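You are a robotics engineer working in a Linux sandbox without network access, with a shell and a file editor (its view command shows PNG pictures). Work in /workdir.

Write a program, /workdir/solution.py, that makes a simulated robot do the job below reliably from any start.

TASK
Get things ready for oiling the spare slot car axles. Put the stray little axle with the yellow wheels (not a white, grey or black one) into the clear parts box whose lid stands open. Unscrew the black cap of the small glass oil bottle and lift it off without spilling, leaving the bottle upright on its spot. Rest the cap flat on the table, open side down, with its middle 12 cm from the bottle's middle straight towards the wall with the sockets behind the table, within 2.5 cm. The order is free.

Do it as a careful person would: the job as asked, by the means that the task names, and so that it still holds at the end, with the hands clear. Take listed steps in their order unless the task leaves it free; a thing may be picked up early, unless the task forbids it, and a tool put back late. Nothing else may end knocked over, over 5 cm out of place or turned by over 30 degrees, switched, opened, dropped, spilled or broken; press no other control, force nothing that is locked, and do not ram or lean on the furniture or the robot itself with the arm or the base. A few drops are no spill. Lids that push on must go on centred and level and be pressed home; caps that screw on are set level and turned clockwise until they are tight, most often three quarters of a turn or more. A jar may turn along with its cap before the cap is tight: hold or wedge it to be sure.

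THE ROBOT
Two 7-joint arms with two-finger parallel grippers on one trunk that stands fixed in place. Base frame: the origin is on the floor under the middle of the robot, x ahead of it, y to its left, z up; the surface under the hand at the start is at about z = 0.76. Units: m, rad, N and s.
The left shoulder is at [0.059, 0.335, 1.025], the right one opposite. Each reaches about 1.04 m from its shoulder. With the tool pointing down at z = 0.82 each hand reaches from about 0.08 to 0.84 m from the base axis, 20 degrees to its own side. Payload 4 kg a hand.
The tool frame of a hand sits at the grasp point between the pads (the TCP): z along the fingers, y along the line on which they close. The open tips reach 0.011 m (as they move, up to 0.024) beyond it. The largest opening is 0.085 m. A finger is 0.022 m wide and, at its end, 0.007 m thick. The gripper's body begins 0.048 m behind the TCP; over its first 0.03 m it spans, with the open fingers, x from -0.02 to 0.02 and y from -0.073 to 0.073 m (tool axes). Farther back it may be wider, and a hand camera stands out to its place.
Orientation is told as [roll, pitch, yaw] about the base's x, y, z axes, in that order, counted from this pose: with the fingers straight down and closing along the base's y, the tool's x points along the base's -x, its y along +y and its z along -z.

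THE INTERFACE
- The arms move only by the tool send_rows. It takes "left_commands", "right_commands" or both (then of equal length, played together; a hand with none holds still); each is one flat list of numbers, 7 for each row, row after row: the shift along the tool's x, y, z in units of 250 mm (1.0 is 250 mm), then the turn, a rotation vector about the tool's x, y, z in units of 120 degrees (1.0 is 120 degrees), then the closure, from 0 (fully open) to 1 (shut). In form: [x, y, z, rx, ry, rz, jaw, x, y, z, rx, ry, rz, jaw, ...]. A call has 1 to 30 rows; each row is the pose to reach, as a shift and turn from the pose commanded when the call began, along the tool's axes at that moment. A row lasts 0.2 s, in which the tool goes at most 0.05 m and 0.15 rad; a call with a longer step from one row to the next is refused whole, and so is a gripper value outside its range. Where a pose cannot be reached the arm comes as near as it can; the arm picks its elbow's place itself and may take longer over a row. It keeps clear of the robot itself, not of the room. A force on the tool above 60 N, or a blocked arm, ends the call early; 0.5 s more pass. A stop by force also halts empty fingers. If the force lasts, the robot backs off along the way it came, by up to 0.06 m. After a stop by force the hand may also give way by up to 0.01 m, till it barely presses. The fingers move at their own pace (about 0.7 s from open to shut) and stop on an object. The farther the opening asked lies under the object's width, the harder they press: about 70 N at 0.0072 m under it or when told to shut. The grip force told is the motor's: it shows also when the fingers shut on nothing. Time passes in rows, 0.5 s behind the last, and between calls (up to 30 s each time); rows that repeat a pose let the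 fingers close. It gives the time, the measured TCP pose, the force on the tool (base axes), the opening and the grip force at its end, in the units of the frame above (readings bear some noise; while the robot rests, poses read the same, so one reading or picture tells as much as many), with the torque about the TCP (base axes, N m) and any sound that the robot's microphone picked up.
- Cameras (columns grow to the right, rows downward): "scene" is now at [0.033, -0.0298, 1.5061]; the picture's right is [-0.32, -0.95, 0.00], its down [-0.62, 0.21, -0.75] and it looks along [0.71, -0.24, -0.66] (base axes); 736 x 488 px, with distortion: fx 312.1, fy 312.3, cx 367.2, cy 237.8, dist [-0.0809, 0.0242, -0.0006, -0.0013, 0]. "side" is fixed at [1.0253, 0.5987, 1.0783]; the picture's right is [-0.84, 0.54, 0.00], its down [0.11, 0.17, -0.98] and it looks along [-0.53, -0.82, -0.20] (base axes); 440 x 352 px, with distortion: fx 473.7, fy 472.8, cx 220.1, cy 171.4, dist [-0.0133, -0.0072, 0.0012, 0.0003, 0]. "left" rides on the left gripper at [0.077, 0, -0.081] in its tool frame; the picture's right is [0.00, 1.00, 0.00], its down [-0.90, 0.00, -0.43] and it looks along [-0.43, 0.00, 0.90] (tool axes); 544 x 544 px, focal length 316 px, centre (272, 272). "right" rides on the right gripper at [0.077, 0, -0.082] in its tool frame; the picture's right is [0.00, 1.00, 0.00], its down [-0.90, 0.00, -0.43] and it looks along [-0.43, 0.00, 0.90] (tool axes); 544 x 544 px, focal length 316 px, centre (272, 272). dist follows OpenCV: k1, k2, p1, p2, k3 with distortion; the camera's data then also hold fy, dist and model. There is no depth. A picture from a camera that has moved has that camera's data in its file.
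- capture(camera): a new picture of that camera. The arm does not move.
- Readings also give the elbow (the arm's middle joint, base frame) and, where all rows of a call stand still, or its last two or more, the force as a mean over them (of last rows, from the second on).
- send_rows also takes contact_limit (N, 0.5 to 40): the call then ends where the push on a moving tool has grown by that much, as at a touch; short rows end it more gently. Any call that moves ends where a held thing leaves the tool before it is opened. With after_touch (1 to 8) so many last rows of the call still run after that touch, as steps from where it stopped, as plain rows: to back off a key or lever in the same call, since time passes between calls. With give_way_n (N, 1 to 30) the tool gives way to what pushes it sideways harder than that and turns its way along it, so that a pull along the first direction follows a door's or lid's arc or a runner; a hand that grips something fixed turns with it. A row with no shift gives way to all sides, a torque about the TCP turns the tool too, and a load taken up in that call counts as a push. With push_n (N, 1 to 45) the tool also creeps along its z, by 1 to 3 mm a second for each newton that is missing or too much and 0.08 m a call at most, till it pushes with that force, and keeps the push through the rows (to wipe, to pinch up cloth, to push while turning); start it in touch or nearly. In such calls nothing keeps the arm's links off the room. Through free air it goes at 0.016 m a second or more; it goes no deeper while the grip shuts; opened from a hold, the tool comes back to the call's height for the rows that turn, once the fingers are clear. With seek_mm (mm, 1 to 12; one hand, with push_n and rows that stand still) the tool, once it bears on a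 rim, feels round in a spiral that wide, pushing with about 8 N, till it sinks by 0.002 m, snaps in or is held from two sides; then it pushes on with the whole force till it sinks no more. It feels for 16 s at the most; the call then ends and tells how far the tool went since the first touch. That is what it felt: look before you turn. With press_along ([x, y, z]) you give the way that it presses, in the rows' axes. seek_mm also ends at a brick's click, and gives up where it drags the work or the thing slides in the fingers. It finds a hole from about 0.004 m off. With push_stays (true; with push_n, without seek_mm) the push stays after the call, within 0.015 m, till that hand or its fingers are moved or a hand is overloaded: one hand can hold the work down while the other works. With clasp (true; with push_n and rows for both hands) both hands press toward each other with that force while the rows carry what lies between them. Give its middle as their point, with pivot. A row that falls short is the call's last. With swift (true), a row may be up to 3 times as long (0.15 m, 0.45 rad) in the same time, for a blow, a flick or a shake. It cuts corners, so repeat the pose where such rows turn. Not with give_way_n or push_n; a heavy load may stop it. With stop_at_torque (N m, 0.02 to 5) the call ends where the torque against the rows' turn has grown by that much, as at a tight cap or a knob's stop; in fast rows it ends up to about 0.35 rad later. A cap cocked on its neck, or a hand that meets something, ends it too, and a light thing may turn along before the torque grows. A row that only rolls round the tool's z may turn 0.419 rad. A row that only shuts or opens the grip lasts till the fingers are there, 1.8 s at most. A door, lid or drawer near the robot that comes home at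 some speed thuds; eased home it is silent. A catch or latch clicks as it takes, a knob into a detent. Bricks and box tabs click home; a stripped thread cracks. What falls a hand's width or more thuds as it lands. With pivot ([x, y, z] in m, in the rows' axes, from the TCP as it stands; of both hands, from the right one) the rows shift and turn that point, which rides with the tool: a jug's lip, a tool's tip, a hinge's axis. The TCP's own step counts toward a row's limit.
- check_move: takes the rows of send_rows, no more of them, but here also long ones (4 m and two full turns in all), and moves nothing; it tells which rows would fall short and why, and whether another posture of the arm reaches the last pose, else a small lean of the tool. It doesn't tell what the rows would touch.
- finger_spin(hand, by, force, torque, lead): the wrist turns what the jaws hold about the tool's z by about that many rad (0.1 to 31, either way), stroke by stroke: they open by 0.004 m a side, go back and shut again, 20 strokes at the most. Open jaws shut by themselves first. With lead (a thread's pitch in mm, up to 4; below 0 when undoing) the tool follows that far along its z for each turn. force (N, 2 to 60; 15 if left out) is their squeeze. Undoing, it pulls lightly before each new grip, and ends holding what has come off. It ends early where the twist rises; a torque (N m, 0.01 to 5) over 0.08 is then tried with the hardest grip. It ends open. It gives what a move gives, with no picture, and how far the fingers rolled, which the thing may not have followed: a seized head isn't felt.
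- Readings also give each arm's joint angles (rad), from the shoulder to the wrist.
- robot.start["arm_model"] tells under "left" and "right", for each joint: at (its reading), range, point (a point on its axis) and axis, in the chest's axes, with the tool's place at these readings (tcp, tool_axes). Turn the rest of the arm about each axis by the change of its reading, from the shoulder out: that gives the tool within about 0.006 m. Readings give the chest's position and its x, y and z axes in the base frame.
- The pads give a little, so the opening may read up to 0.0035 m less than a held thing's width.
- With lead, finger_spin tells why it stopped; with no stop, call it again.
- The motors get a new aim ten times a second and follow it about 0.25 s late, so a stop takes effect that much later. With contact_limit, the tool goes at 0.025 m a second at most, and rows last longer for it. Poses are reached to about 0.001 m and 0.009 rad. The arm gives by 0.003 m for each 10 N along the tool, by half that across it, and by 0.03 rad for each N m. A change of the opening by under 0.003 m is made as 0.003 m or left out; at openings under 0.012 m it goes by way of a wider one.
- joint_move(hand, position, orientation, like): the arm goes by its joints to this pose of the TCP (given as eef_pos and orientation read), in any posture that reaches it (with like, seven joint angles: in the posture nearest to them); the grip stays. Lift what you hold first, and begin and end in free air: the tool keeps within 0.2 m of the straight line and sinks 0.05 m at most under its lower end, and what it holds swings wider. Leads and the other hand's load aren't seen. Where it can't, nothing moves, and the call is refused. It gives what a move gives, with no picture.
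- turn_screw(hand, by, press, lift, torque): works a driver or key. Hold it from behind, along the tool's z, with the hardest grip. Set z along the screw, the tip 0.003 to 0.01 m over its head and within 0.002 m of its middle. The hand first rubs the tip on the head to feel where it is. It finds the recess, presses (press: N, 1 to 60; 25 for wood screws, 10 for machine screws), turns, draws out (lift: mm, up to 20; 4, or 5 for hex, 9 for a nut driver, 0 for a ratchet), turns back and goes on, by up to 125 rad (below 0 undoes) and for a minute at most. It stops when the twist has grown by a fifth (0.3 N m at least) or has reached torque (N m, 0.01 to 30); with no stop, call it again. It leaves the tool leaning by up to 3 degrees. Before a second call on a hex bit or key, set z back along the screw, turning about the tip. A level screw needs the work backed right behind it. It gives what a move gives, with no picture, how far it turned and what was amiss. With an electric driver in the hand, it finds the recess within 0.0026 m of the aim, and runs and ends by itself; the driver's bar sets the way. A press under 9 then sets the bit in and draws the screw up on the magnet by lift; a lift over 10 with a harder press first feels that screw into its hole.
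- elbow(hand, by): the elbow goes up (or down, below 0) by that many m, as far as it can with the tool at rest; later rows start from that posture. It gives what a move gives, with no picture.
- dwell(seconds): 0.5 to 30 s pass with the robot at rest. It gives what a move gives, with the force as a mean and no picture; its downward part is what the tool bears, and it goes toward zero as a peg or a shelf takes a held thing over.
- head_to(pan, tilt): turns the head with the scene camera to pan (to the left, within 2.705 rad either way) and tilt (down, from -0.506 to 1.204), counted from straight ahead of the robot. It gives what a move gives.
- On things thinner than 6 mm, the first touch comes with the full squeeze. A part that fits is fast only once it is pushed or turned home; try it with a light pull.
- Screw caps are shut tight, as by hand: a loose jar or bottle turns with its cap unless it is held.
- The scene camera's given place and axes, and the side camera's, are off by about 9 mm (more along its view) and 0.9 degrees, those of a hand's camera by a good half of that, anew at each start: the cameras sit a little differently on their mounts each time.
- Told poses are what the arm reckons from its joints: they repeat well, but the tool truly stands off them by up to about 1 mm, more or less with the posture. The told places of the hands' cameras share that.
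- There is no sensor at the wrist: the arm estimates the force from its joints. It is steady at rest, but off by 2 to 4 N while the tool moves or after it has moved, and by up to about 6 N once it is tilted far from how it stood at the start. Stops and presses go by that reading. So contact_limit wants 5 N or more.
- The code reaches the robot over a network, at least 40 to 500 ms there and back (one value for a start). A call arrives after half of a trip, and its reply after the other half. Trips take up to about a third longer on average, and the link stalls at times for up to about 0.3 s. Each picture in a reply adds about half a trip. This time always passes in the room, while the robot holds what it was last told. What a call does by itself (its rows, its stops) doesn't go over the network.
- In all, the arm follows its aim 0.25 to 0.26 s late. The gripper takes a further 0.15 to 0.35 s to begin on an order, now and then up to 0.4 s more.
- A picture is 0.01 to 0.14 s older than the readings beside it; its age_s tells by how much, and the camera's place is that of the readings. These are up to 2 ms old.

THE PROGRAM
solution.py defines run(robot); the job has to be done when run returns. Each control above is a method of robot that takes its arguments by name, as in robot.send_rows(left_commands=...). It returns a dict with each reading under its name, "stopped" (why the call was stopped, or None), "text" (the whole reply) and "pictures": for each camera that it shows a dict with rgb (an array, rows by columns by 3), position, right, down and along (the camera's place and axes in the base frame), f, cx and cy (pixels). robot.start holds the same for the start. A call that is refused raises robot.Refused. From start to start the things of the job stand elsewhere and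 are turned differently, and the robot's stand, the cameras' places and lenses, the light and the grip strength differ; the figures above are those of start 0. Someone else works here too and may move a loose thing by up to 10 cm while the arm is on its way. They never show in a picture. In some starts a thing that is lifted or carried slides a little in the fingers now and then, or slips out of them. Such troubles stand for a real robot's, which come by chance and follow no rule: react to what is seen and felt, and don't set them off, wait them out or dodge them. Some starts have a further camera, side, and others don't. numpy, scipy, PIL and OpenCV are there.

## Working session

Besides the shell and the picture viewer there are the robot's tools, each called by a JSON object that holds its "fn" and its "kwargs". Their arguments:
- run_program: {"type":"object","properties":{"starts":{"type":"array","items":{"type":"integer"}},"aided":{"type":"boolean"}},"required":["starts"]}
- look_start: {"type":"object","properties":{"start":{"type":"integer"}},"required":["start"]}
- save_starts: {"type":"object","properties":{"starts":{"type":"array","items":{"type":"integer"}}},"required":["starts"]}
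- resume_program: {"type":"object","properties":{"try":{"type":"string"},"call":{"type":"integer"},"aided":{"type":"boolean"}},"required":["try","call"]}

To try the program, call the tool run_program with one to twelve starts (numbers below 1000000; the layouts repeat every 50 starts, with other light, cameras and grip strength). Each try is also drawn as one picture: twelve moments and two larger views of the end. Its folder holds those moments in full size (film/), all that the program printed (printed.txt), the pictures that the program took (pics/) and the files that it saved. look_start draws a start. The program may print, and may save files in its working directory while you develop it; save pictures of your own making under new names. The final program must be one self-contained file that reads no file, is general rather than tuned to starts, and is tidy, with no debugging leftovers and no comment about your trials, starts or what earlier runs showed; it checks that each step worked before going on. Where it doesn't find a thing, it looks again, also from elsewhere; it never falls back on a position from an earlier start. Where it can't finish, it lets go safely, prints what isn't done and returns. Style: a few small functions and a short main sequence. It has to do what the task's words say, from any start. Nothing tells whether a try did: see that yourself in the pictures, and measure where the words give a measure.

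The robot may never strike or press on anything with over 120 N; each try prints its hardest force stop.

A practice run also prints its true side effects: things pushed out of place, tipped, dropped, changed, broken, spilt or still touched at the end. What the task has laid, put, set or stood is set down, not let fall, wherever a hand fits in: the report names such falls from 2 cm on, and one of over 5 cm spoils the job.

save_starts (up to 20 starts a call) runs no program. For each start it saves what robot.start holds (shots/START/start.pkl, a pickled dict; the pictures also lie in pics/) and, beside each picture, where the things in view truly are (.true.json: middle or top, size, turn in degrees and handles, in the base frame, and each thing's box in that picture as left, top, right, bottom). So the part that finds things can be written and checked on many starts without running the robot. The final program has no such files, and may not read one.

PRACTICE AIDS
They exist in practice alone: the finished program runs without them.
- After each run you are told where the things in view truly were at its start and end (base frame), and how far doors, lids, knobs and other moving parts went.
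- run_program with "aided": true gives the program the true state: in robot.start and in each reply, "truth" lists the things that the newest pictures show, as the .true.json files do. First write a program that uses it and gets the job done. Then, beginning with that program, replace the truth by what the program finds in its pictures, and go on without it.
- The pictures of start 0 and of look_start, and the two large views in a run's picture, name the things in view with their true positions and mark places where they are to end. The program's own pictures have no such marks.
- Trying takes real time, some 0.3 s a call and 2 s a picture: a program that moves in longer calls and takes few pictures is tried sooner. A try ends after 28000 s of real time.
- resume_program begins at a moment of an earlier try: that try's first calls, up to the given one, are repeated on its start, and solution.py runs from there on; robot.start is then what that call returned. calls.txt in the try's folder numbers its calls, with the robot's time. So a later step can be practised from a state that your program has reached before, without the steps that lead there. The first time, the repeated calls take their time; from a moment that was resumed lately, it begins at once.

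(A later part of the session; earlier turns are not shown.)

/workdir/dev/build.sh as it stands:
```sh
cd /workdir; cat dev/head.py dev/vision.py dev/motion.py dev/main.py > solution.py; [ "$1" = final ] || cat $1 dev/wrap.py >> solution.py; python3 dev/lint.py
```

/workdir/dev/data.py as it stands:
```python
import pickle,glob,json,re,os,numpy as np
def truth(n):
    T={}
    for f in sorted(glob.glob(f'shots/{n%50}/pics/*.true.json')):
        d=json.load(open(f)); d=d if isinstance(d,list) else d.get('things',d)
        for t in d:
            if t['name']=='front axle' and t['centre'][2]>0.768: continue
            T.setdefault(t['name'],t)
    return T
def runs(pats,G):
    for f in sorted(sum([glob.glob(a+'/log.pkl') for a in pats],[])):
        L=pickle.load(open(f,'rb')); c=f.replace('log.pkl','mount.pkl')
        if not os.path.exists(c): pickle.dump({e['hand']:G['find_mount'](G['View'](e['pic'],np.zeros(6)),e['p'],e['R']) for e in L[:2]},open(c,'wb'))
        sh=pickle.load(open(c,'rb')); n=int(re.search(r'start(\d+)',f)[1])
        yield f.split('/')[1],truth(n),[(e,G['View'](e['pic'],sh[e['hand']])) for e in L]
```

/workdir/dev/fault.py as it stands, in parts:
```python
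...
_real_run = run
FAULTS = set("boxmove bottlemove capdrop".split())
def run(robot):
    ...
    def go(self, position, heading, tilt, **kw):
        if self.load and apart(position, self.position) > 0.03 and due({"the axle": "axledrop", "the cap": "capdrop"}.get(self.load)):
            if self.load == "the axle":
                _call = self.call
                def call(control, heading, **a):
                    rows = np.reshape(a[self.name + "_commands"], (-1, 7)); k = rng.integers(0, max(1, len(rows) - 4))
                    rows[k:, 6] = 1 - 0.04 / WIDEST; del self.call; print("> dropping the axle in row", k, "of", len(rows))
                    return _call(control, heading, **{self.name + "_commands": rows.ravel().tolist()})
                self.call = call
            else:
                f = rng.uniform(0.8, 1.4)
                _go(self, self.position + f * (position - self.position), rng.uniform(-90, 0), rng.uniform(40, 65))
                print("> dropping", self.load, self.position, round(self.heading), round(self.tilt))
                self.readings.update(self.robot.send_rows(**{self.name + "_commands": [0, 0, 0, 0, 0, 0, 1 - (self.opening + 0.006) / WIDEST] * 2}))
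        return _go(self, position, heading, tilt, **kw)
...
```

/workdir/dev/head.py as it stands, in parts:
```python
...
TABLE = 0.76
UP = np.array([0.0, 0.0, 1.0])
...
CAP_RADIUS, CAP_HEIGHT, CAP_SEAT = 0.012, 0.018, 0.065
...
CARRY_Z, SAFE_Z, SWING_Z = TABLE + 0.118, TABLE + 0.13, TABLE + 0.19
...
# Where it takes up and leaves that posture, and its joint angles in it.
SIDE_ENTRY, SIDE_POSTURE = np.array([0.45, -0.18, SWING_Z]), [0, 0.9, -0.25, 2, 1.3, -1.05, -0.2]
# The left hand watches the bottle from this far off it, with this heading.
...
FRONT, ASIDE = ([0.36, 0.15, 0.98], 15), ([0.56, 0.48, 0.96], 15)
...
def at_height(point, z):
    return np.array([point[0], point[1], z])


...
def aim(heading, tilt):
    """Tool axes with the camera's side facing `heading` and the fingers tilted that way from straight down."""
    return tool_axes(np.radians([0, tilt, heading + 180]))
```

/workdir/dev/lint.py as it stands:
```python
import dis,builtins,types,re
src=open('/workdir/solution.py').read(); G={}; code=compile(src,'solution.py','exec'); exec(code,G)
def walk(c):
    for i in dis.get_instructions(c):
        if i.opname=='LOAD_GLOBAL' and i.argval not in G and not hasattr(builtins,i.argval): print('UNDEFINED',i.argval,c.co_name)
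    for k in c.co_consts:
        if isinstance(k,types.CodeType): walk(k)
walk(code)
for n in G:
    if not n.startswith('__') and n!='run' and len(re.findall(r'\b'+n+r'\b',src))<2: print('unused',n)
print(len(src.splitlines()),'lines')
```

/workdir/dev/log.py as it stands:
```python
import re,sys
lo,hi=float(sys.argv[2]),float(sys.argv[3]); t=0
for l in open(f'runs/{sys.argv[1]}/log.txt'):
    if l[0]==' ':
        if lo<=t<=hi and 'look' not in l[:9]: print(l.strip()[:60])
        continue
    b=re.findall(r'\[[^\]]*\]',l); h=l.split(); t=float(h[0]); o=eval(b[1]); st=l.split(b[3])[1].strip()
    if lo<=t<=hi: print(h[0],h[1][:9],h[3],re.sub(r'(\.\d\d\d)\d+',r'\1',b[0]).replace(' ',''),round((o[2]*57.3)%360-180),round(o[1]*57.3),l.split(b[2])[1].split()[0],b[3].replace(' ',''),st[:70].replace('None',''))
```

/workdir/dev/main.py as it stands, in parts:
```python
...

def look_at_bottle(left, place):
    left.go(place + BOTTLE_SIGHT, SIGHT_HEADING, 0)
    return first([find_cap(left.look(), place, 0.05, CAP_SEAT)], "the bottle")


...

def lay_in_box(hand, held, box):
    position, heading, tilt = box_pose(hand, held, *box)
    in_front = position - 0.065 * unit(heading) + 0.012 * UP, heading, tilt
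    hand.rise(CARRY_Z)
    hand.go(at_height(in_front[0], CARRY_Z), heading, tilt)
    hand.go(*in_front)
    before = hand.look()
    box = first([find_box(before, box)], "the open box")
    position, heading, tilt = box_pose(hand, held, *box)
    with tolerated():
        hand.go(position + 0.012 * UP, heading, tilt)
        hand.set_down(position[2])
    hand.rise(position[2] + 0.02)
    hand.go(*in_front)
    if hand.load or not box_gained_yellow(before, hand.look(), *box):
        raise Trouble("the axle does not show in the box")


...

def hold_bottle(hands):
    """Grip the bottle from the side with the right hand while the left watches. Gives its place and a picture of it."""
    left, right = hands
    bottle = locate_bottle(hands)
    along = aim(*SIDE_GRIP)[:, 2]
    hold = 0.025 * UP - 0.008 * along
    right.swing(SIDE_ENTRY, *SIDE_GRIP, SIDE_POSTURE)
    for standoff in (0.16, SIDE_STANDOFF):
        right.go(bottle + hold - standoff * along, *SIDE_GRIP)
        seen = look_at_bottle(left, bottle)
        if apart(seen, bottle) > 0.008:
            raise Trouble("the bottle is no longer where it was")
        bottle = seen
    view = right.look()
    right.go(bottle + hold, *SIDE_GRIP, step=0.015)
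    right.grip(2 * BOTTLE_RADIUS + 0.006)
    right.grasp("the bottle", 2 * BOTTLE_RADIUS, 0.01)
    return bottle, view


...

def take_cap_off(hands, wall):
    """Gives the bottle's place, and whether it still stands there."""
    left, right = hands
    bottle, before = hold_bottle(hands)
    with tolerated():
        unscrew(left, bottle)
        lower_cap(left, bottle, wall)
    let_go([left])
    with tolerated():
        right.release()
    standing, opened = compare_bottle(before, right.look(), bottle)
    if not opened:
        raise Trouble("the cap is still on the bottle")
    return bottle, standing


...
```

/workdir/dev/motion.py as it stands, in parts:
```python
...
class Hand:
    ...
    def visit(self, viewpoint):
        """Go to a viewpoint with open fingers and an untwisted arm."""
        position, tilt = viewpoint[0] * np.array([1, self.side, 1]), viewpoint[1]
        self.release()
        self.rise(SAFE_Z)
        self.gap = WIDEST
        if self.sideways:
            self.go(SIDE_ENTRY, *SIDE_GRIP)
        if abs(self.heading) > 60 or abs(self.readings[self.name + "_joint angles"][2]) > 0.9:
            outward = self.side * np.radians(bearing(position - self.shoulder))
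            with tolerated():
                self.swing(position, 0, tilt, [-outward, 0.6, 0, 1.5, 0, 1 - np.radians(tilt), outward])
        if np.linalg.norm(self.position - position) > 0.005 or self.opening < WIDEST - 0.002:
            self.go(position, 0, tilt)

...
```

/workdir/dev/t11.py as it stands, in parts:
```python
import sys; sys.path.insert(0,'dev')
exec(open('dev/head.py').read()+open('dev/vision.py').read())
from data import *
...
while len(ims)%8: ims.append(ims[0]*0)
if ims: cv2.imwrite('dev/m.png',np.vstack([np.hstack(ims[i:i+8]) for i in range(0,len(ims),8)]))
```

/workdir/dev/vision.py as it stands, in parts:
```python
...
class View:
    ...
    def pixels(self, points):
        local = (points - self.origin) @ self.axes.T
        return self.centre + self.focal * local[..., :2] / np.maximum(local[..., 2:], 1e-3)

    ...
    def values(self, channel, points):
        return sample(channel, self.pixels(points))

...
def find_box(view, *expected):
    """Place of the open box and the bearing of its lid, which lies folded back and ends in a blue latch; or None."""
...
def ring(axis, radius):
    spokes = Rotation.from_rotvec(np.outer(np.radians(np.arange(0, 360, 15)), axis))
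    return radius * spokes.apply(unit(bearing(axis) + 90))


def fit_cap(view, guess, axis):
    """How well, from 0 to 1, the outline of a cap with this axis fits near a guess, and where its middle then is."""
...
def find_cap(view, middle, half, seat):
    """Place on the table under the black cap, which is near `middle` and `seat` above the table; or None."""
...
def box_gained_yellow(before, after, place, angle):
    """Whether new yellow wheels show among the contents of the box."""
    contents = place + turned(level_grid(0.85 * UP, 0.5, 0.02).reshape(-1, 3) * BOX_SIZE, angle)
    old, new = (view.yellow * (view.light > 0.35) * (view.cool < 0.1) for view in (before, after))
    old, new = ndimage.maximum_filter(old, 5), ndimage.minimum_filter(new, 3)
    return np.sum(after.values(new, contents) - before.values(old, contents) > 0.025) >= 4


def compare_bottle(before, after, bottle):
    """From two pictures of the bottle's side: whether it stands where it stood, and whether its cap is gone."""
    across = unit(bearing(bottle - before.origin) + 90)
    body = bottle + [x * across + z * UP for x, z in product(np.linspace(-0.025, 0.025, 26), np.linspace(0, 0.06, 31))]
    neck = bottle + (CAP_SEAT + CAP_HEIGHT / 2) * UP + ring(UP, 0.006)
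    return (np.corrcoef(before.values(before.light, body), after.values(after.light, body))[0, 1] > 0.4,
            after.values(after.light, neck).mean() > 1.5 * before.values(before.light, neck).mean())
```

{"fn": "run_program", "kwargs": {"starts": [1039,2100,3201,4302,5403,6504,7607,8711]}}

```text
start 1039: the program ran to its end; ended at 192 s after 77 calls; force stops 0; side effects: none; picture: runs/025_start1039/film.png
truly, at the start (base frame, m): front axle middle [0.716, -0.005, 0.764], turned 179.0 degrees; parts box middle [0.879, -0.003, 0.77], turned -90.0 degrees; axle oil bottle middle [0.59, 0.08, 0.8], turned -90.0 degrees; lid middle [0.59, 0.08, 0.834], turned -90.0 degrees; work table front strip top [0.625, 0.0, 0.76], turned -90.0 degrees; scorched armature middle [0.849, -0.268, 0.768], turned -98.0 degrees; split tyre middle [0.855, -0.235, 0.767], turned -90.0 degrees
truly, at the end (base frame, m): front axle middle [0.893, 0.031, 0.777], turned 91.0 degrees; parts box middle [0.879, -0.003, 0.77], turned -90.0 degrees; axle oil bottle middle [0.59, 0.081, 0.8], turned -90.0 degrees; lid middle [0.709, 0.082, 0.769], turned 57.0 degrees; work table front strip top [0.625, 0.0, 0.76], turned -90.0 degrees; slot car middle [0.83, 0.505, 0.778], turned 90.0 degrees; parts brush middle [0.83, -0.51, 0.768], turned -82.0 degrees; slot car middle [0.875, 0.495, 0.778], turned 90.0 degrees; pit board middle [0.875, 0.5, 0.764], turned -90.0 degrees; pliers middle [0.892, -0.5, 0.768], turned -96.0 degrees; sponge middle [0.85, -0.69, 0.776]; slot car middle [0.92, 0.508, 0.777], turned 90.0 degrees; throttle plunger middle [0.872, 0.27, 0.81], slid to -0.0 (shut 0.0, open 0.013); rear wheelset middle [0.888, -0.305, 0.769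], turned -115.0 degrees; speed controller middle [0.88, 0.27, 0.779], turned -90.0 degrees; parts tray middle [0.875, -0.27, 0.767], turned -90.0 degrees
truly, parts that move: throttle plunger slides from 0 (shut) to 13 (open) mm: -0 at the start, -0 to -0 on the way, -0 at the end
Done: axle in the box
Done: bottle open and upright on its spot
Done: cap at rest behind the bottle

start 2100: the program ran to its end; ended at 168 s after 79 calls; force stops 0; side effects: none; picture: runs/025_start2100/film.png
truly, at the start (base frame, m): front axle middle [0.525, -0.274, 0.764], turned 90.0 degrees; parts box middle [0.829, -0.003, 0.77], turned -90.0 degrees; axle oil bottle middle [0.54, 0.08, 0.8], turned -90.0 degrees; lid middle [0.54, 0.08, 0.834], turned -90.0 degrees; work table front strip top [0.575, 0.0, 0.76], turned -90.0 degrees; throttle plunger middle [0.822, 0.27, 0.81], slid to -0.0 (shut 0.0, open 0.013); tarnished pickup shoe middle [0.814, 0.059, 0.764], turned -6.0 degrees; speed controller middle [0.83, 0.27, 0.779], turned -90.0 degrees; box divider middle [0.814, 0.037, 0.771], turned -90.0 degrees; motor end bell middle [0.817, 0.031, 0.773], turned -87.0 degrees; slot car tyre middle [0.808, 0.005, 0.771], turned -75.0 degrees; motor bulkhead middle [0.816, 0.031, 0.765], turned -3.0 degrees; motor bulkhead middle [0.816, 0.02, 0.766], turned -6.0 degrees; scorched armature middle [0.799, -0.268, 0.768], turned -98.0 degrees; slot car tyre middle [0.819, 0.005, 0.772], turned -91.0 degrees; front axle middle [0.836, 0.03, 0.776], turned -83.0 degrees
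truly, at the end (base frame, m): parts box middle [0.829, -0.003, 0.77], turned -90.0 degrees; axle oil bottle middle [0.54, 0.08, 0.8], turned -89.0 degrees; lid middle [0.66, 0.08, 0.769], turned 60.0 degrees; work table front strip top [0.575, 0.0, 0.76], turned -90.0 degrees; slot car middle [0.78, 0.505, 0.778], turned 90.0 degrees; parts brush middle [0.78, -0.51, 0.768], turned -82.0 degrees; slot car middle [0.825, 0.495, 0.778], turned 90.0 degrees; pit board middle [0.825, 0.5, 0.764], turned -90.0 degrees; pliers middle [0.842, -0.5, 0.768], turned -96.0 degrees; slot car middle [0.87, 0.508, 0.777], turned 90.0 degrees; sponge middle [0.8, -0.69, 0.776]; throttle plunger middle [0.822, 0.27, 0.81], slid to -0.0 (shut 0.0, open 0.013); rear wheelset middle [0.838, -0.305, 0.769], turned -115.0 degrees; speed controller middle [0.83, 0.27, 0.779], turned -90.0 degrees; parts tray middle [0.825, -0.27, 0.767], turned -90.0 degrees; split tyre middle [0.805, -0.235, 0.767], turned -90.0 degrees
truly, parts that move: throttle plunger slides from 0 (shut) to 13 (open) mm: -0 at the start, -0 to -0 on the way, -0 at the end
Done: axle in the box
Done: bottle open and upright on its spot
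Done: cap at rest behind the bottle

start 3201: the program ran to its end; ended at 176 s after 79 calls; force stops 0; side effects: none; picture: runs/025_start3201/film.png
truly, at the start (base frame, m): front axle middle [0.638, -0.068, 0.764], turned 137.0 degrees; parts box middle [0.829, -0.053, 0.77], turned -90.0 degrees; axle oil bottle middle [0.54, 0.03, 0.8], turned -90.0 degrees; lid middle [0.54, 0.03, 0.834], turned -90.0 degrees; work table front strip top [0.575, -0.05, 0.76], turned -90.0 degrees
truly, at the end (base frame, m): front axle middle [0.844, -0.017, 0.776], turned 87.0 degrees; parts box middle [0.829, -0.053, 0.77], turned -90.0 degrees; axle oil bottle middle [0.54, 0.03, 0.8], turned -90.0 degrees; lid middle [0.659, 0.03, 0.769], turned 60.0 degrees; work table front strip top [0.575, -0.05, 0.76], turned -90.0 degrees; slot car middle [0.78, 0.455, 0.778], turned 90.0 degrees; parts brush middle [0.78, -0.56, 0.768], turned -82.0 degrees; slot car middle [0.825, 0.445, 0.778], turned 90.0 degrees; pit board middle [0.825, 0.45, 0.764], turned -90.0 degrees; pliers middle [0.842, -0.55, 0.768], turned -96.0 degrees; rear wheelset middle [0.838, -0.355, 0.769], turned -115.0 degrees; slot car middle [0.87, 0.458, 0.777], turned 90.0 degrees; parts tray middle [0.825, -0.32, 0.767], turned -90.0 degrees; cross screwdriver middle [0.77, 0.72, 0.775], turned -85.0 degrees; sponge middle [0.8, -0.74, 0.776]; throttle plunger middle [0.822, 0.22, 0.81], slid to -0.0 (shut 0.0, open 0.013)
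truly, parts that move: throttle plunger slides from 0 (shut) to 13 (open) mm: -0 at the start, -0 to -0 on the way, -0 at the end
Done: axle in the box
Done: bottle open and upright on its spot
Done: cap at rest behind the bottle

start 4302: the program ran to its end; ended at 153 s after 70 calls; force stops 0; side effects: none; picture: runs/025_start4302/film.png
truly, at the start (base frame, m): front axle middle [0.653, 0.008, 0.764], turned 75.0 degrees; parts box middle [0.879, -0.003, 0.77], turned -90.0 degrees; axle oil bottle middle [0.59, 0.08, 0.8], turned -90.0 degrees; lid middle [0.59, 0.08, 0.834], turned -90.0 degrees; work table front strip top [0.625, 0.0, 0.76], turned -90.0 degrees
truly, at the end (base frame, m): front axle middle [0.893, 0.031, 0.777], turned 98.0 degrees; parts box middle [0.879, -0.003, 0.77], turned -90.0 degrees; axle oil bottle middle [0.589, 0.08, 0.8], turned -89.0 degrees; lid middle [0.71, 0.081, 0.769], turned 59.0 degrees; work table front strip top [0.625, 0.0, 0.76], turned -90.0 degrees; slot car middle [0.83, 0.505, 0.778], turned 90.0 degrees; parts brush middle [0.83, -0.51, 0.768], turned -82.0 degrees; slot car middle [0.875, 0.495, 0.778], turned 90.0 degrees; pit board middle [0.875, 0.5, 0.764], turned -90.0 degrees; pliers middle [0.892, -0.5, 0.768], turned -96.0 degrees; sponge middle [0.85, -0.69, 0.776]; slot car middle [0.92, 0.508, 0.777], turned 90.0 degrees; throttle plunger middle [0.872, 0.27, 0.81], slid to -0.0 (shut 0.0, open 0.013); rear wheelset middle [0.888, -0.305, 0.769], turned -115.0 degrees; speed controller middle [0.88, 0.27, 0.779], turned -90.0 degrees; parts tray middle [0.875, -0.27, 0.767], turned -90.0 degrees
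truly, parts that move: throttle plunger slides from 0 (shut) to 13 (open) mm: -0 at the start, -0 to -0 on the way, -0 at the end
Done: axle in the box
Done: bottle open and upright on its spot
Done: cap at rest behind the bottle

start 5403: the program ran to its end; ended at 179 s after 79 calls; force stops 0; side effects: none; picture: runs/025_start5403/film.png
truly, at the start (base frame, m): front axle middle [0.565, -0.224, 0.764], turned 164.0 degrees; parts box middle [0.829, -0.003, 0.77], turned -90.0 degrees; axle oil bottle middle [0.54, 0.08, 0.8], turned -90.0 degrees; lid middle [0.54, 0.08, 0.834], turned -90.0 degrees; work table front strip top [0.575, 0.0, 0.76], turned -90.0 degrees; scorched armature middle [0.799, -0.268, 0.768], turned -98.0 degrees; split tyre middle [0.805, -0.235, 0.767], turned -90.0 degrees; parts tray middle [0.825, -0.27, 0.767], turned -90.0 degrees; chipped motor magnet middle [0.843, -0.225, 0.768], turned -90.0 degrees; rear wheelset middle [0.838, -0.305, 0.769], turned -115.0 degrees; motor armature middle [0.846, -0.262, 0.768], turned -70.0 degrees; motor armature middle [0.814, -0.055, 0.765], turned 165.0 degrees; motor armature middle [0.81, -0.047, 0.765], turned -165.0 degrees; motor armature middle [0.816, -0.045, 0.774], turned -152.0 degrees; box divider middle [0.814, -0.037, 0.771], turned -90.0 degrees
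truly, at the end (base frame, m): parts box middle [0.829, -0.003, 0.77], turned -90.0 degrees; axle oil bottle middle [0.541, 0.08, 0.8], turned -91.0 degrees; lid middle [0.661, 0.079, 0.769], turned 59.0 degrees; work table front strip top [0.575, 0.0, 0.76], turned -90.0 degrees; slot car middle [0.78, 0.505, 0.778], turned 90.0 degrees; parts brush middle [0.78, -0.51, 0.768], turned -82.0 degrees; slot car middle [0.825, 0.495, 0.778], turned 90.0 degrees; pit board middle [0.825, 0.5, 0.764], turned -90.0 degrees; pliers middle [0.842, -0.5, 0.768], turned -96.0 degrees; slot car middle [0.87, 0.508, 0.777], turned 90.0 degrees; throttle plunger middle [0.822, 0.27, 0.81], slid to -0.0 (shut 0.0, open 0.013); sponge middle [0.8, -0.69, 0.776]; scorched armature middle [0.799, -0.268, 0.768], turned -98.0 degrees; rear wheelset middle [0.838, -0.305, 0.769], turned -115.0 degrees; speed controller middle [0.83, 0.27, 0.779], turned -90.0 degrees; parts tray middle [0.825, -0.27, 0.767], turned -90.0 degrees
truly, parts that move: throttle plunger slides from 0 (shut) to 13 (open) mm: -0 at the start, -0 to -0 on the way, -0 at the end
Done: axle in the box
Done: bottle open and upright on its spot
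Done: cap at rest behind the bottle

start 6504: the program ran to its end; ended at 170 s after 79 calls; force stops 0; side effects: none; picture: runs/025_start6504/film.png
truly, at the start (base frame, m): front axle middle [0.601, -0.213, 0.764], turned -39.0 degrees; parts box middle [0.829, -0.003, 0.77], turned -90.0 degrees; axle oil bottle middle [0.54, 0.08, 0.8], turned -90.0 degrees; lid middle [0.54, 0.08, 0.834], turned -90.0 degrees; work table front strip top [0.575, 0.0, 0.76], turned -90.0 degrees; throttle plunger middle [0.822, 0.27, 0.81], slid to -0.0 (shut 0.0, open 0.013); speed controller middle [0.83, 0.27, 0.779], turned -90.0 degrees
truly, at the end (base frame, m): front axle middle [0.844, 0.032, 0.776], turned -91.0 degrees; parts box middle [0.829, -0.003, 0.77], turned -90.0 degrees; axle oil bottle middle [0.539, 0.08, 0.8], turned -88.0 degrees; lid middle [0.659, 0.08, 0.769], turned 61.0 degrees; work table front strip top [0.575, 0.0, 0.76], turned -90.0 degrees; slot car middle [0.78, 0.505, 0.778], turned 90.0 degrees; parts brush middle [0.78, -0.51, 0.768], turned -82.0 degrees; slot car middle [0.825, 0.495, 0.778], turned 90.0 degrees; pit board middle [0.825, 0.5, 0.764], turned -90.0 degrees; pliers middle [0.842, -0.5, 0.768], turned -96.0 degrees; slot car middle [0.87, 0.508, 0.777], turned 90.0 degrees; sponge middle [0.8, -0.69, 0.776]; throttle plunger middle [0.822, 0.27, 0.81], slid to -0.0 (shut 0.0, open 0.013); rear wheelset middle [0.838, -0.305, 0.769], turned -115.0 degrees; speed controller middle [0.83, 0.27, 0.779], turned -90.0 degrees; parts tray middle [0.825, -0.27, 0.767], turned -90.0 degrees
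truly, parts that move: throttle plunger slides from 0 (shut) to 13 (open) mm: -0 at the start, -0 to -0 on the way, -0 at the end
Done: axle in the box
Done: bottle open and upright on its spot
Done: cap at rest behind the bottle

start 7607: the program ran to its end; ended at 167 s after 79 calls; force stops 0; side effects: none; picture: runs/025_start7607/film.png
truly, at the start (base frame, m): front axle middle [0.469, -0.109, 0.764], turned 153.0 degrees; parts box middle [0.829, 0.047, 0.77], turned -90.0 degrees; axle oil bottle middle [0.54, 0.13, 0.8], turned -90.0 degrees; lid middle [0.54, 0.13, 0.834], turned -90.0 degrees; work table front strip top [0.575, 0.05, 0.76], turned -90.0 degrees; throttle plunger middle [0.822, 0.32, 0.81], slid to -0.0 (shut 0.0, open 0.013); scorched armature middle [0.799, -0.218, 0.768], turned -98.0 degrees; split tyre middle [0.805, -0.185, 0.767], turned -90.0 degrees; speed controller middle [0.83, 0.32, 0.779], turned -90.0 degrees; slot car middle [0.78, 0.555, 0.778], turned 90.0 degrees; parts tray middle [0.825, -0.22, 0.767], turned -90.0 degrees; chipped motor magnet middle [0.843, -0.175, 0.768], turned -90.0 degrees; motor armature middle [0.846, -0.212, 0.768], turned -70.0 degrees; rear wheelset middle [0.838, -0.255, 0.769], turned -115.0 degrees; green car rear wheels middle [0.825, 0.525, 0.774], turned to 0.0 degrees (shut 0.0, open 360.0); slot car middle [0.825, 0.545, 0.778], turned 90.0 degrees
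truly, at the end (base frame, m): front axle middle [0.844, 0.082, 0.776], turned 89.0 degrees; parts box middle [0.829, 0.047, 0.77], turned -90.0 degrees; axle oil bottle middle [0.54, 0.13, 0.8], turned -90.0 degrees; lid middle [0.66, 0.129, 0.769], turned 59.0 degrees; work table front strip top [0.575, 0.05, 0.76], turned -90.0 degrees; parts brush middle [0.78, -0.46, 0.768], turned -82.0 degrees; slot car middle [0.78, 0.555, 0.778], turned 90.0 degrees; slot car middle [0.825, 0.545, 0.778], turned 90.0 degrees; pit board middle [0.825, 0.55, 0.764], turned -90.0 degrees; pliers middle [0.842, -0.45, 0.768], turned -96.0 degrees; sponge middle [0.8, -0.64, 0.776]; throttle plunger middle [0.822, 0.32, 0.81], slid to -0.0 (shut 0.0, open 0.013); speed controller middle [0.83, 0.32, 0.779], turned -90.0 degrees; slot car middle [0.87, 0.558, 0.777], turned 90.0 degrees; scorched armature middle [0.799, -0.218, 0.768], turned -98.0 degrees; parts tray middle [0.825, -0.22, 0.767], turned -90.0 degrees
truly, parts that move: throttle plunger slides from 0 (shut) to 13 (open) mm: -0 at the start, -0 to -0 on the way, -0 at the end; green car rear wheels turns from 0 (shut) to 360 (open) degrees: 0 at the start, 0 to 0 on the way, 0 at the end; parts box lid turns from 0 (shut) to 172 (open) degrees: 172 at the start, 172 to 172 on the way, 172 at the end; parts box latch turns from 0 (shut) to 110 (open) degrees: 13 at the start, 13 to 13 on the way, 13 at the end
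Done: axle in the box
Done: bottle open and upright on its spot
Done: cap at rest behind the bottle

start 8711: the program ran to its end; ended at 155 s after 70 calls; force stops 0; side effects: none; picture: runs/025_start8711/film.png
truly, at the start (base frame, m): front axle middle [0.458, 0.013, 0.764], turned -3.0 degrees; parts box middle [0.779, -0.003, 0.77], turned -90.0 degrees; axle oil bottle middle [0.49, 0.08, 0.8], turned -90.0 degrees; lid middle [0.49, 0.08, 0.834], turned -90.0 degrees; work table front strip top [0.525, 0.0, 0.76], turned -90.0 degrees; split tyre middle [0.755, -0.235, 0.767], turned -90.0 degrees; motor armature middle [0.766, -0.045, 0.774], turned -152.0 degrees; box divider middle [0.764, -0.037, 0.771], turned -90.0 degrees; motor magnet middle [0.756, -0.033, 0.765], turned -143.0 degrees; motor armature middle [0.76, -0.047, 0.765], turned -165.0 degrees; motor armature middle [0.764, -0.055, 0.765], turned 165.0 degrees; motor magnet middle [0.754, -0.023, 0.765], turned -106.0 degrees; motor magnet middle [0.762, -0.022, 0.772], turned 174.0 degrees; motor magnet middle [0.766, -0.03, 0.772], turned -96.0 degrees; scorched armature middle [0.749, -0.268, 0.768], turned -98.0 degrees; motor armature middle [0.774, -0.051, 0.769], turned -101.0 degrees
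truly, at the end (base frame, m): front axle middle [0.794, 0.032, 0.776], turned 88.0 degrees; parts box middle [0.779, -0.003, 0.77], turned -90.0 degrees; axle oil bottle middle [0.491, 0.08, 0.8], turned -90.0 degrees; lid middle [0.609, 0.078, 0.769], turned 54.0 degrees; work table front strip top [0.525, 0.0, 0.76], turned -90.0 degrees; slot car middle [0.73, 0.505, 0.778], turned 90.0 degrees; parts brush middle [0.73, -0.51, 0.768], turned -82.0 degrees; slot car middle [0.775, 0.495, 0.778], turned 90.0 degrees; pit board middle [0.775, 0.5, 0.764], turned -90.0 degrees; pliers middle [0.792, -0.5, 0.768], turned -96.0 degrees; slot car middle [0.82, 0.508, 0.777], turned 90.0 degrees; throttle plunger middle [0.772, 0.27, 0.81], slid to -0.0 (shut 0.0, open 0.013); sponge middle [0.75, -0.69, 0.776]; scorched armature middle [0.749, -0.268, 0.768], turned -98.0 degrees; rear wheelset middle [0.788, -0.305, 0.769], turned -115.0 degrees; speed controller middle [0.78, 0.27, 0.779], turned -90.0 degrees
truly, parts that move: throttle plunger slides from 0 (shut) to 13 (open) mm: -0 at the start, -0 to -0 on the way, -0 at the end
Done: axle in the box
Done: bottle open and upright on its spot
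Done: cap at rest behind the bottle
```

```bash
cd /workdir && cat > dev/t12.py <<'E'
import sys; sys.path.insert(0,'dev')
src=open('dev/head.py').read()+open('dev/vision.py').read()
src=src.replace("> 0.025) >= 4","> 0.025)").replace("[0, 1] > 0.4,","[0, 1],").replace(".mean() > 1.5 * before",".mean() / before")
exec(src)
from data import *
ims=[]
for name,T,L in runs(sys.argv[1:],globals()):
    b=at_height(T['axle oil bottle']['centre'],TABLE); out=[]
    for e,v in L:
        if e['tag']=='look_at_bottle':
            p=find_cap(v,b,.05,CAP_SEAT); g=p+(CAP_SEAT+.009)*UP
            out.append(f"{((p-b)[:2]*1000).round(1)} m{fit_cap(v,g,UP)[0]:.2f} f{v.values(v.bare,g+ring(UP,.027)).mean():.2f}")
    V=lambda t:[(e,v) for e,v in L if e['tag']==t]
    box=b+[.29,-.08,0]; (_,bv),(e,av)=V('lay_in_box')[-2:]; fb=find_box(bv,(box,0))
    print(name[9:],*out,'| box',((fb[0]-box)[:2]*1000).round(1),round(fb[1],1),'gain',box_gained_yellow(bv,av,*fb),'cmp',np.round(compare_bottle(V('hold_bottle')[-1][1],V('take_cap_off')[-1][1],b),2))
    u=av.pixels(box+[.01,.025,.018]); im=cv2.resize(cv2.getRectSubPix(e['pic']['rgb'],(150,110),(float(u[0]),float(u[1])))[...,::-1],None,fx=2,fy=2,interpolation=cv2.INTER_CUBIC).copy(); cv2.putText(im,name[9:],(4,14),0,.5,(0,0,255),1); ims.append(im)
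while len(ims)%4: ims.append(ims[0]*0)
cv2.imwrite('dev/m.png',np.vstack([np.hstack(ims[i:i+4]) for i in range(0,len(ims),4)]))
E
python3 dev/t12.py 'runs/025*'; cp dev/m.png dev/m0.png; python3 dev/t11.py 'runs/025*'| awk '{print $1,$8,$10,$12}' | paste - - - -
```

```text
1039 [0.1 1.2] m0.89 f1.00 [0.3 1.1] m0.88 f0.98 [0.3 1.1] m0.89 f1.00 [0.1 1.2] m0.88 f0.99 | box [-0.1 -0.8] -0.0 gain 14 cmp [0.94 3.26]
2100 [ 0. -0.] m0.90 f0.96 [-0.1 -0.3] m0.90 f0.96 [-0.3  0.1] m0.89 f0.96 [-0.3  0.4] m0.89 f0.96 | box [ 0.5 -0.1] 0.0 gain 19 cmp [0.97 4.1 ]
3201 [-0.4  1.4] m0.91 f0.96 [-0.3  1.4] m0.91 f1.00 [-0.2  1.4] m0.91 f0.97 [-0.1  1.5] m0.91 f1.00 | box [0.2 1.2] 0.4 gain 20 cmp [0.97 4.11]
4302 [-0.9  2. ] m0.88 f1.00 [-0.9  1.8] m0.88 f1.00 [-1.   2.1] m0.87 f1.00 [-1.   2.1] m0.87 f0.96 | box [1.2 0.6] -0.2 gain 21 cmp [0.96 4.03]
5403 [ 0.2 -0. ] m0.92 f0.98 [0.3 0.4] m0.90 f1.00 [ 0.3 -0. ] m0.91 f0.98 [ 0.4 -0. ] m0.90 f1.00 | box [0.6 0. ] -0.1 gain 19 cmp [0.95 4.17]
6504 [-1.4 -0.5] m0.90 f0.96 [-1.6 -0.6] m0.90 f0.96 [-1.4 -0.5] m0.90 f0.96 [-1.3 -0.7] m0.90 f0.97 | box [-0.  -1.1] 0.1 gain 21 cmp [0.96 4.14]
7607 [ 0.3 -1.3] m0.92 f0.99 [ 0.6 -0.7] m0.92 f1.00 [ 0.4 -0.9] m0.91 f1.00 [ 0.4 -1.1] m0.91 f1.00 | box [ 0.7 -0.2] 0.1 gain 17 cmp [0.97 4.21]
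8711 [ 1.  -2.6] m0.91 f0.97 [ 1.1 -2.7] m0.91 f1.00 [ 0.8 -2.8] m0.90 f1.00 [ 1.  -2.7] m0.90 f1.00 | box [ 0.8 -1.2] 1.2 gain 17 cmp [0.96 4.22]
start1039 0.89 0.80 0.26	start2100 0.91 0.82 0.26	start3201 0.90 0.79 0.25	start4302 0.88 0.80 0.25
start5403 0.90 0.80 0.25	start6504 0.90 0.79 0.26	start7607 0.91 0.79 0.26	start8711 0.91 0.80 0.24
```

View /workdir/dev/m0.png

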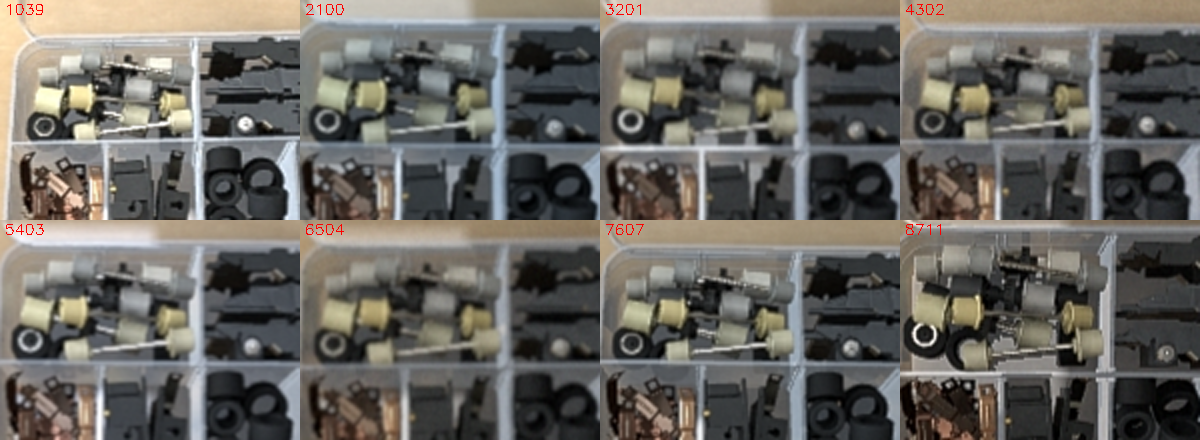

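```bash
cd /workdir && cat > dev/bias.py <<'E'

_real_run = run
def run(robot):
    global look_at_bottle, put_axle_in_box
    _look = look_at_bottle
    def look_at_bottle(left, place):
        p = _look(left, place)
        return p + [0, 0.003 if p[0] > 0.52 else -0.003, 0]
    def put_axle_in_box(hands): pass
    _real_run(robot)
E
sh dev/build.sh dev/bias.py
```

```text
unused time
804 lines
```

{"fn": "run_program", "kwargs": {"starts": [4302,8711], "aided": true}}

```text
start 4302: the program ran to its end; ended at 129 s after 51 calls; force stops 0; side effects: none; picture: runs/026_start4302/film.png
truly, at the start (base frame, m): front axle middle [0.653, 0.008, 0.764], turned 75.0 degrees; parts box middle [0.879, -0.003, 0.77], turned -90.0 degrees; axle oil bottle middle [0.59, 0.08, 0.8], turned -90.0 degrees; lid middle [0.59, 0.08, 0.834], turned -90.0 degrees; work table front strip top [0.625, 0.0, 0.76], turned -90.0 degrees
truly, at the end (base frame, m): front axle middle [0.653, 0.008, 0.764], turned 75.0 degrees; parts box middle [0.879, -0.003, 0.77], turned -90.0 degrees; axle oil bottle middle [0.588, 0.082, 0.8], turned -89.0 degrees; lid middle [0.709, 0.086, 0.769], turned 61.0 degrees; work table front strip top [0.625, 0.0, 0.76], turned -90.0 degrees; slot car middle [0.83, 0.505, 0.778], turned 90.0 degrees; parts brush middle [0.83, -0.51, 0.768], turned -82.0 degrees; slot car middle [0.875, 0.495, 0.778], turned 90.0 degrees; pit board middle [0.875, 0.5, 0.764], turned -90.0 degrees; pliers middle [0.892, -0.5, 0.768], turned -96.0 degrees; sponge middle [0.85, -0.69, 0.776]; slot car middle [0.92, 0.508, 0.777], turned 90.0 degrees; throttle plunger middle [0.872, 0.27, 0.81], slid to -0.0 (shut 0.0, open 0.013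); rear wheelset middle [0.888, -0.305, 0.769], turned -115.0 degrees; speed controller middle [0.88, 0.27, 0.779], turned -90.0 degrees; parts tray middle [0.875, -0.27, 0.767], turned -90.0 degrees
truly, parts that move: throttle plunger slides from 0 (shut) to 13 (open) mm: -0 at the start, -0 to -0 on the way, -0 at the end
Trouble: the right arm refused to move (it found no way there; nothing moved)
Done: axle in the box
Done: bottle open and upright on its spot
Done: cap at rest behind the bottle

start 8711: the program ran to its end; ended at 121 s after 45 calls; force stops 0; side effects: none; picture: runs/026_start8711/film.png
truly, at the start (base frame, m): front axle middle [0.458, 0.013, 0.764], turned -3.0 degrees; parts box middle [0.779, -0.003, 0.77], turned -90.0 degrees; axle oil bottle middle [0.49, 0.08, 0.8], turned -90.0 degrees; lid middle [0.49, 0.08, 0.834], turned -90.0 degrees; work table front strip top [0.525, 0.0, 0.76], turned -90.0 degrees; split tyre middle [0.755, -0.235, 0.767], turned -90.0 degrees; motor armature middle [0.766, -0.045, 0.774], turned -152.0 degrees; box divider middle [0.764, -0.037, 0.771], turned -90.0 degrees; motor magnet middle [0.756, -0.033, 0.765], turned -143.0 degrees; motor armature middle [0.76, -0.047, 0.765], turned -165.0 degrees; motor armature middle [0.764, -0.055, 0.765], turned 165.0 degrees; motor magnet middle [0.754, -0.023, 0.765], turned -106.0 degrees; motor magnet middle [0.762, -0.022, 0.772], turned 174.0 degrees; motor magnet middle [0.766, -0.03, 0.772], turned -96.0 degrees; scorched armature middle [0.749, -0.268, 0.768], turned -98.0 degrees; motor armature middle [0.774, -0.051, 0.769], turned -101.0 degrees
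truly, at the end (base frame, m): front axle middle [0.458, 0.013, 0.764], turned -3.0 degrees; parts box middle [0.779, -0.003, 0.77], turned -90.0 degrees; axle oil bottle middle [0.491, 0.08, 0.8], turned -91.0 degrees; lid middle [0.61, 0.076, 0.769], turned 59.0 degrees; work table front strip top [0.525, 0.0, 0.76], turned -90.0 degrees; slot car middle [0.73, 0.505, 0.778], turned 90.0 degrees; parts brush middle [0.73, -0.51, 0.768], turned -82.0 degrees; slot car middle [0.775, 0.495, 0.778], turned 90.0 degrees; pit board middle [0.775, 0.5, 0.764], turned -90.0 degrees; pliers middle [0.792, -0.5, 0.768], turned -96.0 degrees; slot car middle [0.82, 0.508, 0.777], turned 90.0 degrees; throttle plunger middle [0.772, 0.27, 0.81], slid to -0.0 (shut 0.0, open 0.013); sponge middle [0.75, -0.69, 0.776]; scorched armature middle [0.749, -0.268, 0.768], turned -98.0 degrees; rear wheelset middle [0.788, -0.305, 0.769], turned -115.0 degrees; speed controller middle [0.78, 0.27, 0.779], turned -90.0 degrees
truly, parts that move: throttle plunger slides from 0 (shut) to 13 (open) mm: -0 at the start, -0 to -0 on the way, -0 at the end
Done: axle in the box
Done: bottle open and upright on its spot
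Done: cap at rest behind the bottle
```

```bash
cd /workdir && python3 dev/log.py 026_start4302 0 130 | cut -c1-100 | grep " r \[\|look_at\|rise l"; grep -h "swing joint r" runs/025*/log.txt runs/018*/log.txt | sed 's/.*\] [0-9.]* [0-9.-]* \[/[/' | sort | uniq -c | sort -k2 | cut -c1-60 | paste - -
```

```text
20.2 swing r [0.619,-0.14,0.969] 0 35 0.0851 [0.7,0.4,0.4,1.8,0.2,0.4,-0.6] 
25.3 visit r [0.558,-0.480,0.960] 0 15 0.0851 [-0.3,0.4,0.1,1.7,-0.2,0.8,0.4] 
29.1 look_at_b l [0.585,0.111,0.899] 100 0 0.0851 [0.7,0.8,0.5,1.3,-0.4,1.2,-1.9] 
30.5 rise l [0.584,0.111,0.949] 100 0 0.0851 [0.7,0.7,0.6,1.2,-0.4,1.3,-1.9] 
39.1 look_at_b l [0.584,0.111,0.900] 100 0 0.0851 [0.5,0.7,0.2,1.3,-0.1,1.2,-2.0] 
46.7 swing r [0.450,-0.179,0.949] 75 74 0.0851 [-0.3,0.7,0.1,2.2,1.8,-1.4,-0.2] 
48.7 hold_bott r [0.546,-0.070,0.831] 75 74 0.0851 [-0.1,1.1,-0.0,1.9,1.4,-1.2,-0.1] 
49.7 look_at_b l [0.583,0.115,0.899] 100 0 0.0851 [0.5,0.7,0.2,1.3,-0.1,1.2,-2.0] 
51.2 hold_bott r [0.569,0.012,0.806] 75 74 0.0851 [0.1,1.1,-0.1,1.8,1.3,-1.2,-0.1] 
52.2 look_at_b l [0.584,0.115,0.900] 100 0 0.0851 [0.5,0.7,0.2,1.3,-0.1,1.2,-2.0] 
54.4 hold_bott r [0.586,0.078,0.787] 75 74 0.0851 [0.2,1.2,-0.1,1.7,1.2,-1.1,-0.2] 
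56.0 grip r [0.587,0.078,0.787] 75 74 0.038 [0.2,1.2,-0.1,1.7,1.2,-1.1,-0.2] 
58.1 grip r [0.587,0.077,0.787] 75 74 0.0304 [0.2,1.2,-0.1,1.7,1.2,-1.1,-0.2] 
100.3 rise l [0.709,0.085,0.890] 0 0 0.0325 [0.3,1.1,-0.1,0.5,0.1,1.5,-0.4] 
101.5 set_down r [0.587,0.078,0.787] 75 74 0.0304 [0.2,1.2,-0.2,1.7,1.2,-1.1,-0.2] stopped in row 3 
102.9 grip r [0.587,0.078,0.787] 75 74 0.0391 [0.2,1.2,-0.2,1.7,1.2,-1.1,-0.2] 
104.7 grip r [0.587,0.078,0.787] 75 74 0.0851 [0.2,1.2,-0.2,1.7,1.2,-1.1,-0.2] 
106.5 release r [0.569,0.013,0.807] 75 74 0.0851 [0.0,1.1,-0.1,1.8,1.3,-1.1,-0.1] 
108.1 rise r [0.570,0.013,0.889] 75 74 0.0851 [0.0,0.9,-0.1,1.9,1.3,-1.1,-0.3] 
110.3 visit r [0.449,-0.179,0.950] 75 74 0.0851 [-0.4,0.7,0.0,2.2,1.8,-1.4,-0.2] 
117.4 swing r [0.559,-0.48,0.96] 0 15 0.0851 [-0.5,0.4,-0.2,1.6,-0.0,0.8,0.3] 
123.5 rise l [0.708,0.085,0.890] -70 10 0.0445 [0.2,1.0,-0.4,0.8,0.2,1.3,0.8] 
125.1 rise l [0.708,0.085,0.949] -70 10 0.0851 [0.2,1.0,-0.4,0.6,0.2,1.4,0.8] 
     13 [-0.3, 0.7, 0.1, 2.2, 1.8, -1.4, -0.2] None 	      1 [-0.3, 0.7, 0.2, 2.2, 1.8, -1.4, -0.2] None 
      1 [-0.4, 0.4, -0.1, 1.6, -0.0, 0.8, 0.3] None 	      2 [-0.4, 0.4, -0.1, 1.7, -0.0, 0.8, 0.3] None 
      1 [-0.5, 0.4, -0.1, 1.6, -0.0, 0.8, 0.3] None 	      2 [-0.5, 0.4, -0.2, 1.6, -0.0, 0.8, 0.3] None 
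      8 [-0.5, 0.4, -0.2, 1.7, -0.0, 0.8, 0.3] None 	     13 [0.7, 0.4, 0.4, 1.8, 0.2, 0.4, -0.6] None 
      1 [0.7, 0.4, 0.4, 1.8, 0.3, 0.4, -0.6] None 	
```

```bash
cd /workdir && cat > dev/fk.py <<'E'
import pickle
exec(open('dev/head.py').read())
S=pickle.load(open('shots/0/start.pkl','rb'))
def fk(name,q,allp=False):
    M=S['arm_model'][name]; P=np.array(M['point']+[M['tcp']],float); A=np.array(M['axis'],float); T=np.array(M['tool_axes'],float)
    for i in range(7):
        R=Rotation.from_rotvec(A[i]*(q[i]-M['at'][i])).as_matrix()
        P[i+1:]=(P[i+1:]-P[i])@R.T+P[i]; A[i+1:]=A[i+1:]@R.T; T=T@R.T
    P=P+S['chest position']
    return (P if allp else P[-1]),T.T
def ik(name,p,h,t,like):
    def r(q):
        x,R=fk(name,q); return np.r_[100*(x-p),30*Rotation.from_matrix(R.T@aim(h,t)).as_rotvec(),.05*(q-like)]
    return least_squares(r,np.array(like,float)).x
def path(name,a,b):
    X=np.array([fk(name,q)[0] for q in np.linspace(a,b,30)]); d=X[-1]-X[0]
    s=np.clip((X-X[0])@d/(d@d),0,1); dev=np.linalg.norm(X-X[0]-s[:,None]*d,axis=1).max()
    return round(min(X[0,2],X[-1,2])-X[:,2].min(),3),round(dev,3),X[:,1].max().round(2)
if __name__=='__main__':
    print(fk('right',S['right_joint angles']),S['right_eef_pos'])
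    for z in (.95,1.0,1.03,1.06,1.1):
        for y in (-.18,-.25):
            e=ik('right',[.45,y,z],75,74,[-.3,.7,.1,2.2,1.8,-1.4,-.2]); print(z,y,e.round(1),end=' ')
            for p,t,like in (([.56,-.48,.96],15,[-.3,.4,.1,1.7,-.2,.8,.4]),([.56,-.48,.96],15,[-.5,.4,-.2,1.7,0,.8,.3]),([.56,-.48,.96],15,[0,.4,.5,1.7,-.4,.9,.7]),([.5,-.15,.98],10,[.3,.4,-.2,1.7,.2,1,-.6])):
                print(*path('right',ik('right',p,0,t,like),e),end=' | ')
            print()
E
python3 dev/fk.py
```

```text
(array([ 0.50415241, -0.20100367,  1.05130542]), array([[-1.00000040e+00, -2.21623516e-03,  1.04489581e-03],
       [-2.21606241e-03,  9.99999962e-01, -5.04441031e-04],
       [-1.04487790e-03, -5.03676529e-04, -1.00000043e+00]])) [0.5043, -0.201, 1.0511]
0.95 -0.18 [-0.3  0.7  0.1  2.2  1.8 -1.4 -0.2] 0.047 0.132 -0.18 | 0.044 0.133 -0.18 | 0.058 0.15 -0.18 | 0.048 0.223 -0.15 | 
0.95 -0.25 [-0.5  0.7  0.2  2.1  1.9 -1.5 -0.2] 0.039 0.167 -0.25 | 0.036 0.155 -0.25 | 0.048 0.189 -0.25 | 0.041 0.261 -0.15 | 
1.0 -0.18 [-0.3  0.6  0.1  2.2  1.8 -1.4 -0.4] 0.008 0.136 -0.18 | 0.007 0.134 -0.18 | 0.011 0.152 -0.18 | 0.018 0.223 -0.15 | 
1.0 -0.25 [-0.4  0.6  0.2  2.1  1.9 -1.6 -0.4] 0.005 0.175 -0.25 | 0.004 0.163 -0.25 | 0.007 0.195 -0.25 | 0.013 0.265 -0.15 | 
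1.03 -0.18 [-0.3  0.5  0.1  2.2  1.8 -1.5 -0.5] 0.003 0.147 -0.18 | 0.003 0.147 -0.18 | 0.006 0.159 -0.18 | 0.003 0.228 -0.15 | 
1.03 -0.25 [-0.4  0.5  0.2  2.1  2.  -1.6 -0.5] 0.002 0.185 -0.25 | 0.001 0.174 -0.25 | 0.004 0.202 -0.25 | 0.001 0.269 -0.15 | 
1.06 -0.18 [-0.3  0.4  0.1  2.2  1.8 -1.5 -0.6] 0.001 0.166 -0.18 | 0.0 0.166 -0.18 | 0.003 0.171 -0.18 | 0.001 0.237 -0.15 | 
1.06 -0.25 [-0.4  0.5  0.2  2.   2.  -1.6 -0.6] 0.0 0.199 -0.25 | 0.0 0.189 -0.25 | 0.002 0.214 -0.25 | 0.0 0.273 -0.15 | 
1.1 -0.18 [-0.3  0.3  0.1  2.1  1.9 -1.5 -0.7] 0.0 0.201 -0.18 | 0.0 0.198 -0.18 | 0.0 0.198 -0.18 | 0.0 0.252 -0.15 | 
1.1 -0.25 [-0.4  0.4  0.2  2.   2.  -1.7 -0.7] 0.0 0.225 -0.25 | 0.0 0.216 -0.25 | 0.0 0.236 -0.25 | 0.0 0.281 -0.15 | 
```

```bash
cd /workdir && python3 - <<'E'
def sub(f,a,b):
    s=open(f).read(); assert s.count(a)==1,(f,a,s.count(a)); open(f,'w').write(s.replace(a,b))
sub('dev/head.py','np.array([0.45, -0.18, SWING_Z])','np.array([0.45, -0.18, 1.01])')
sub('dev/motion.py','''        position, tilt = viewpoint[0] * np.array([1, self.side, 1]), viewpoint[1]
''','''        if self.sideways and viewpoint is not ASIDE:
            self.visit(ASIDE)
        position, tilt = viewpoint[0] * np.array([1, self.side, 1]), viewpoint[1]
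''')
E
python3 - <<'E'
__name__='x'
exec(open('/workdir/dev/fk.py').read())
import glob
out=[]
for d in glob.glob('shots/*'):
    s=pickle.load(open(d+'/start.pkl','rb'))
    for n,side in(('left',1),('right',-1)):
        out.append(path(n,np.array(s[n+'_joint angles']),ik(n,[.62,.14*side,.97],0,35,[.7,.4,.4,1.8,.2,.4,-.6]))[:2])
print(np.percentile(out,[0,50,90,100],axis=0))
E
sed -i 's/"boxmove bottlemove capdrop"/"axlemove bottlemove capdrop"/; s/rng.uniform(40, 65)/rng.uniform(10, 45)/' dev/fault.py; sh dev/build.sh dev/fault.py
```

```text
[[0.     0.009 ]
 [0.007  0.032 ]
 [0.0331 0.0621]
 [0.056  0.101 ]]
unused time
840 lines
```

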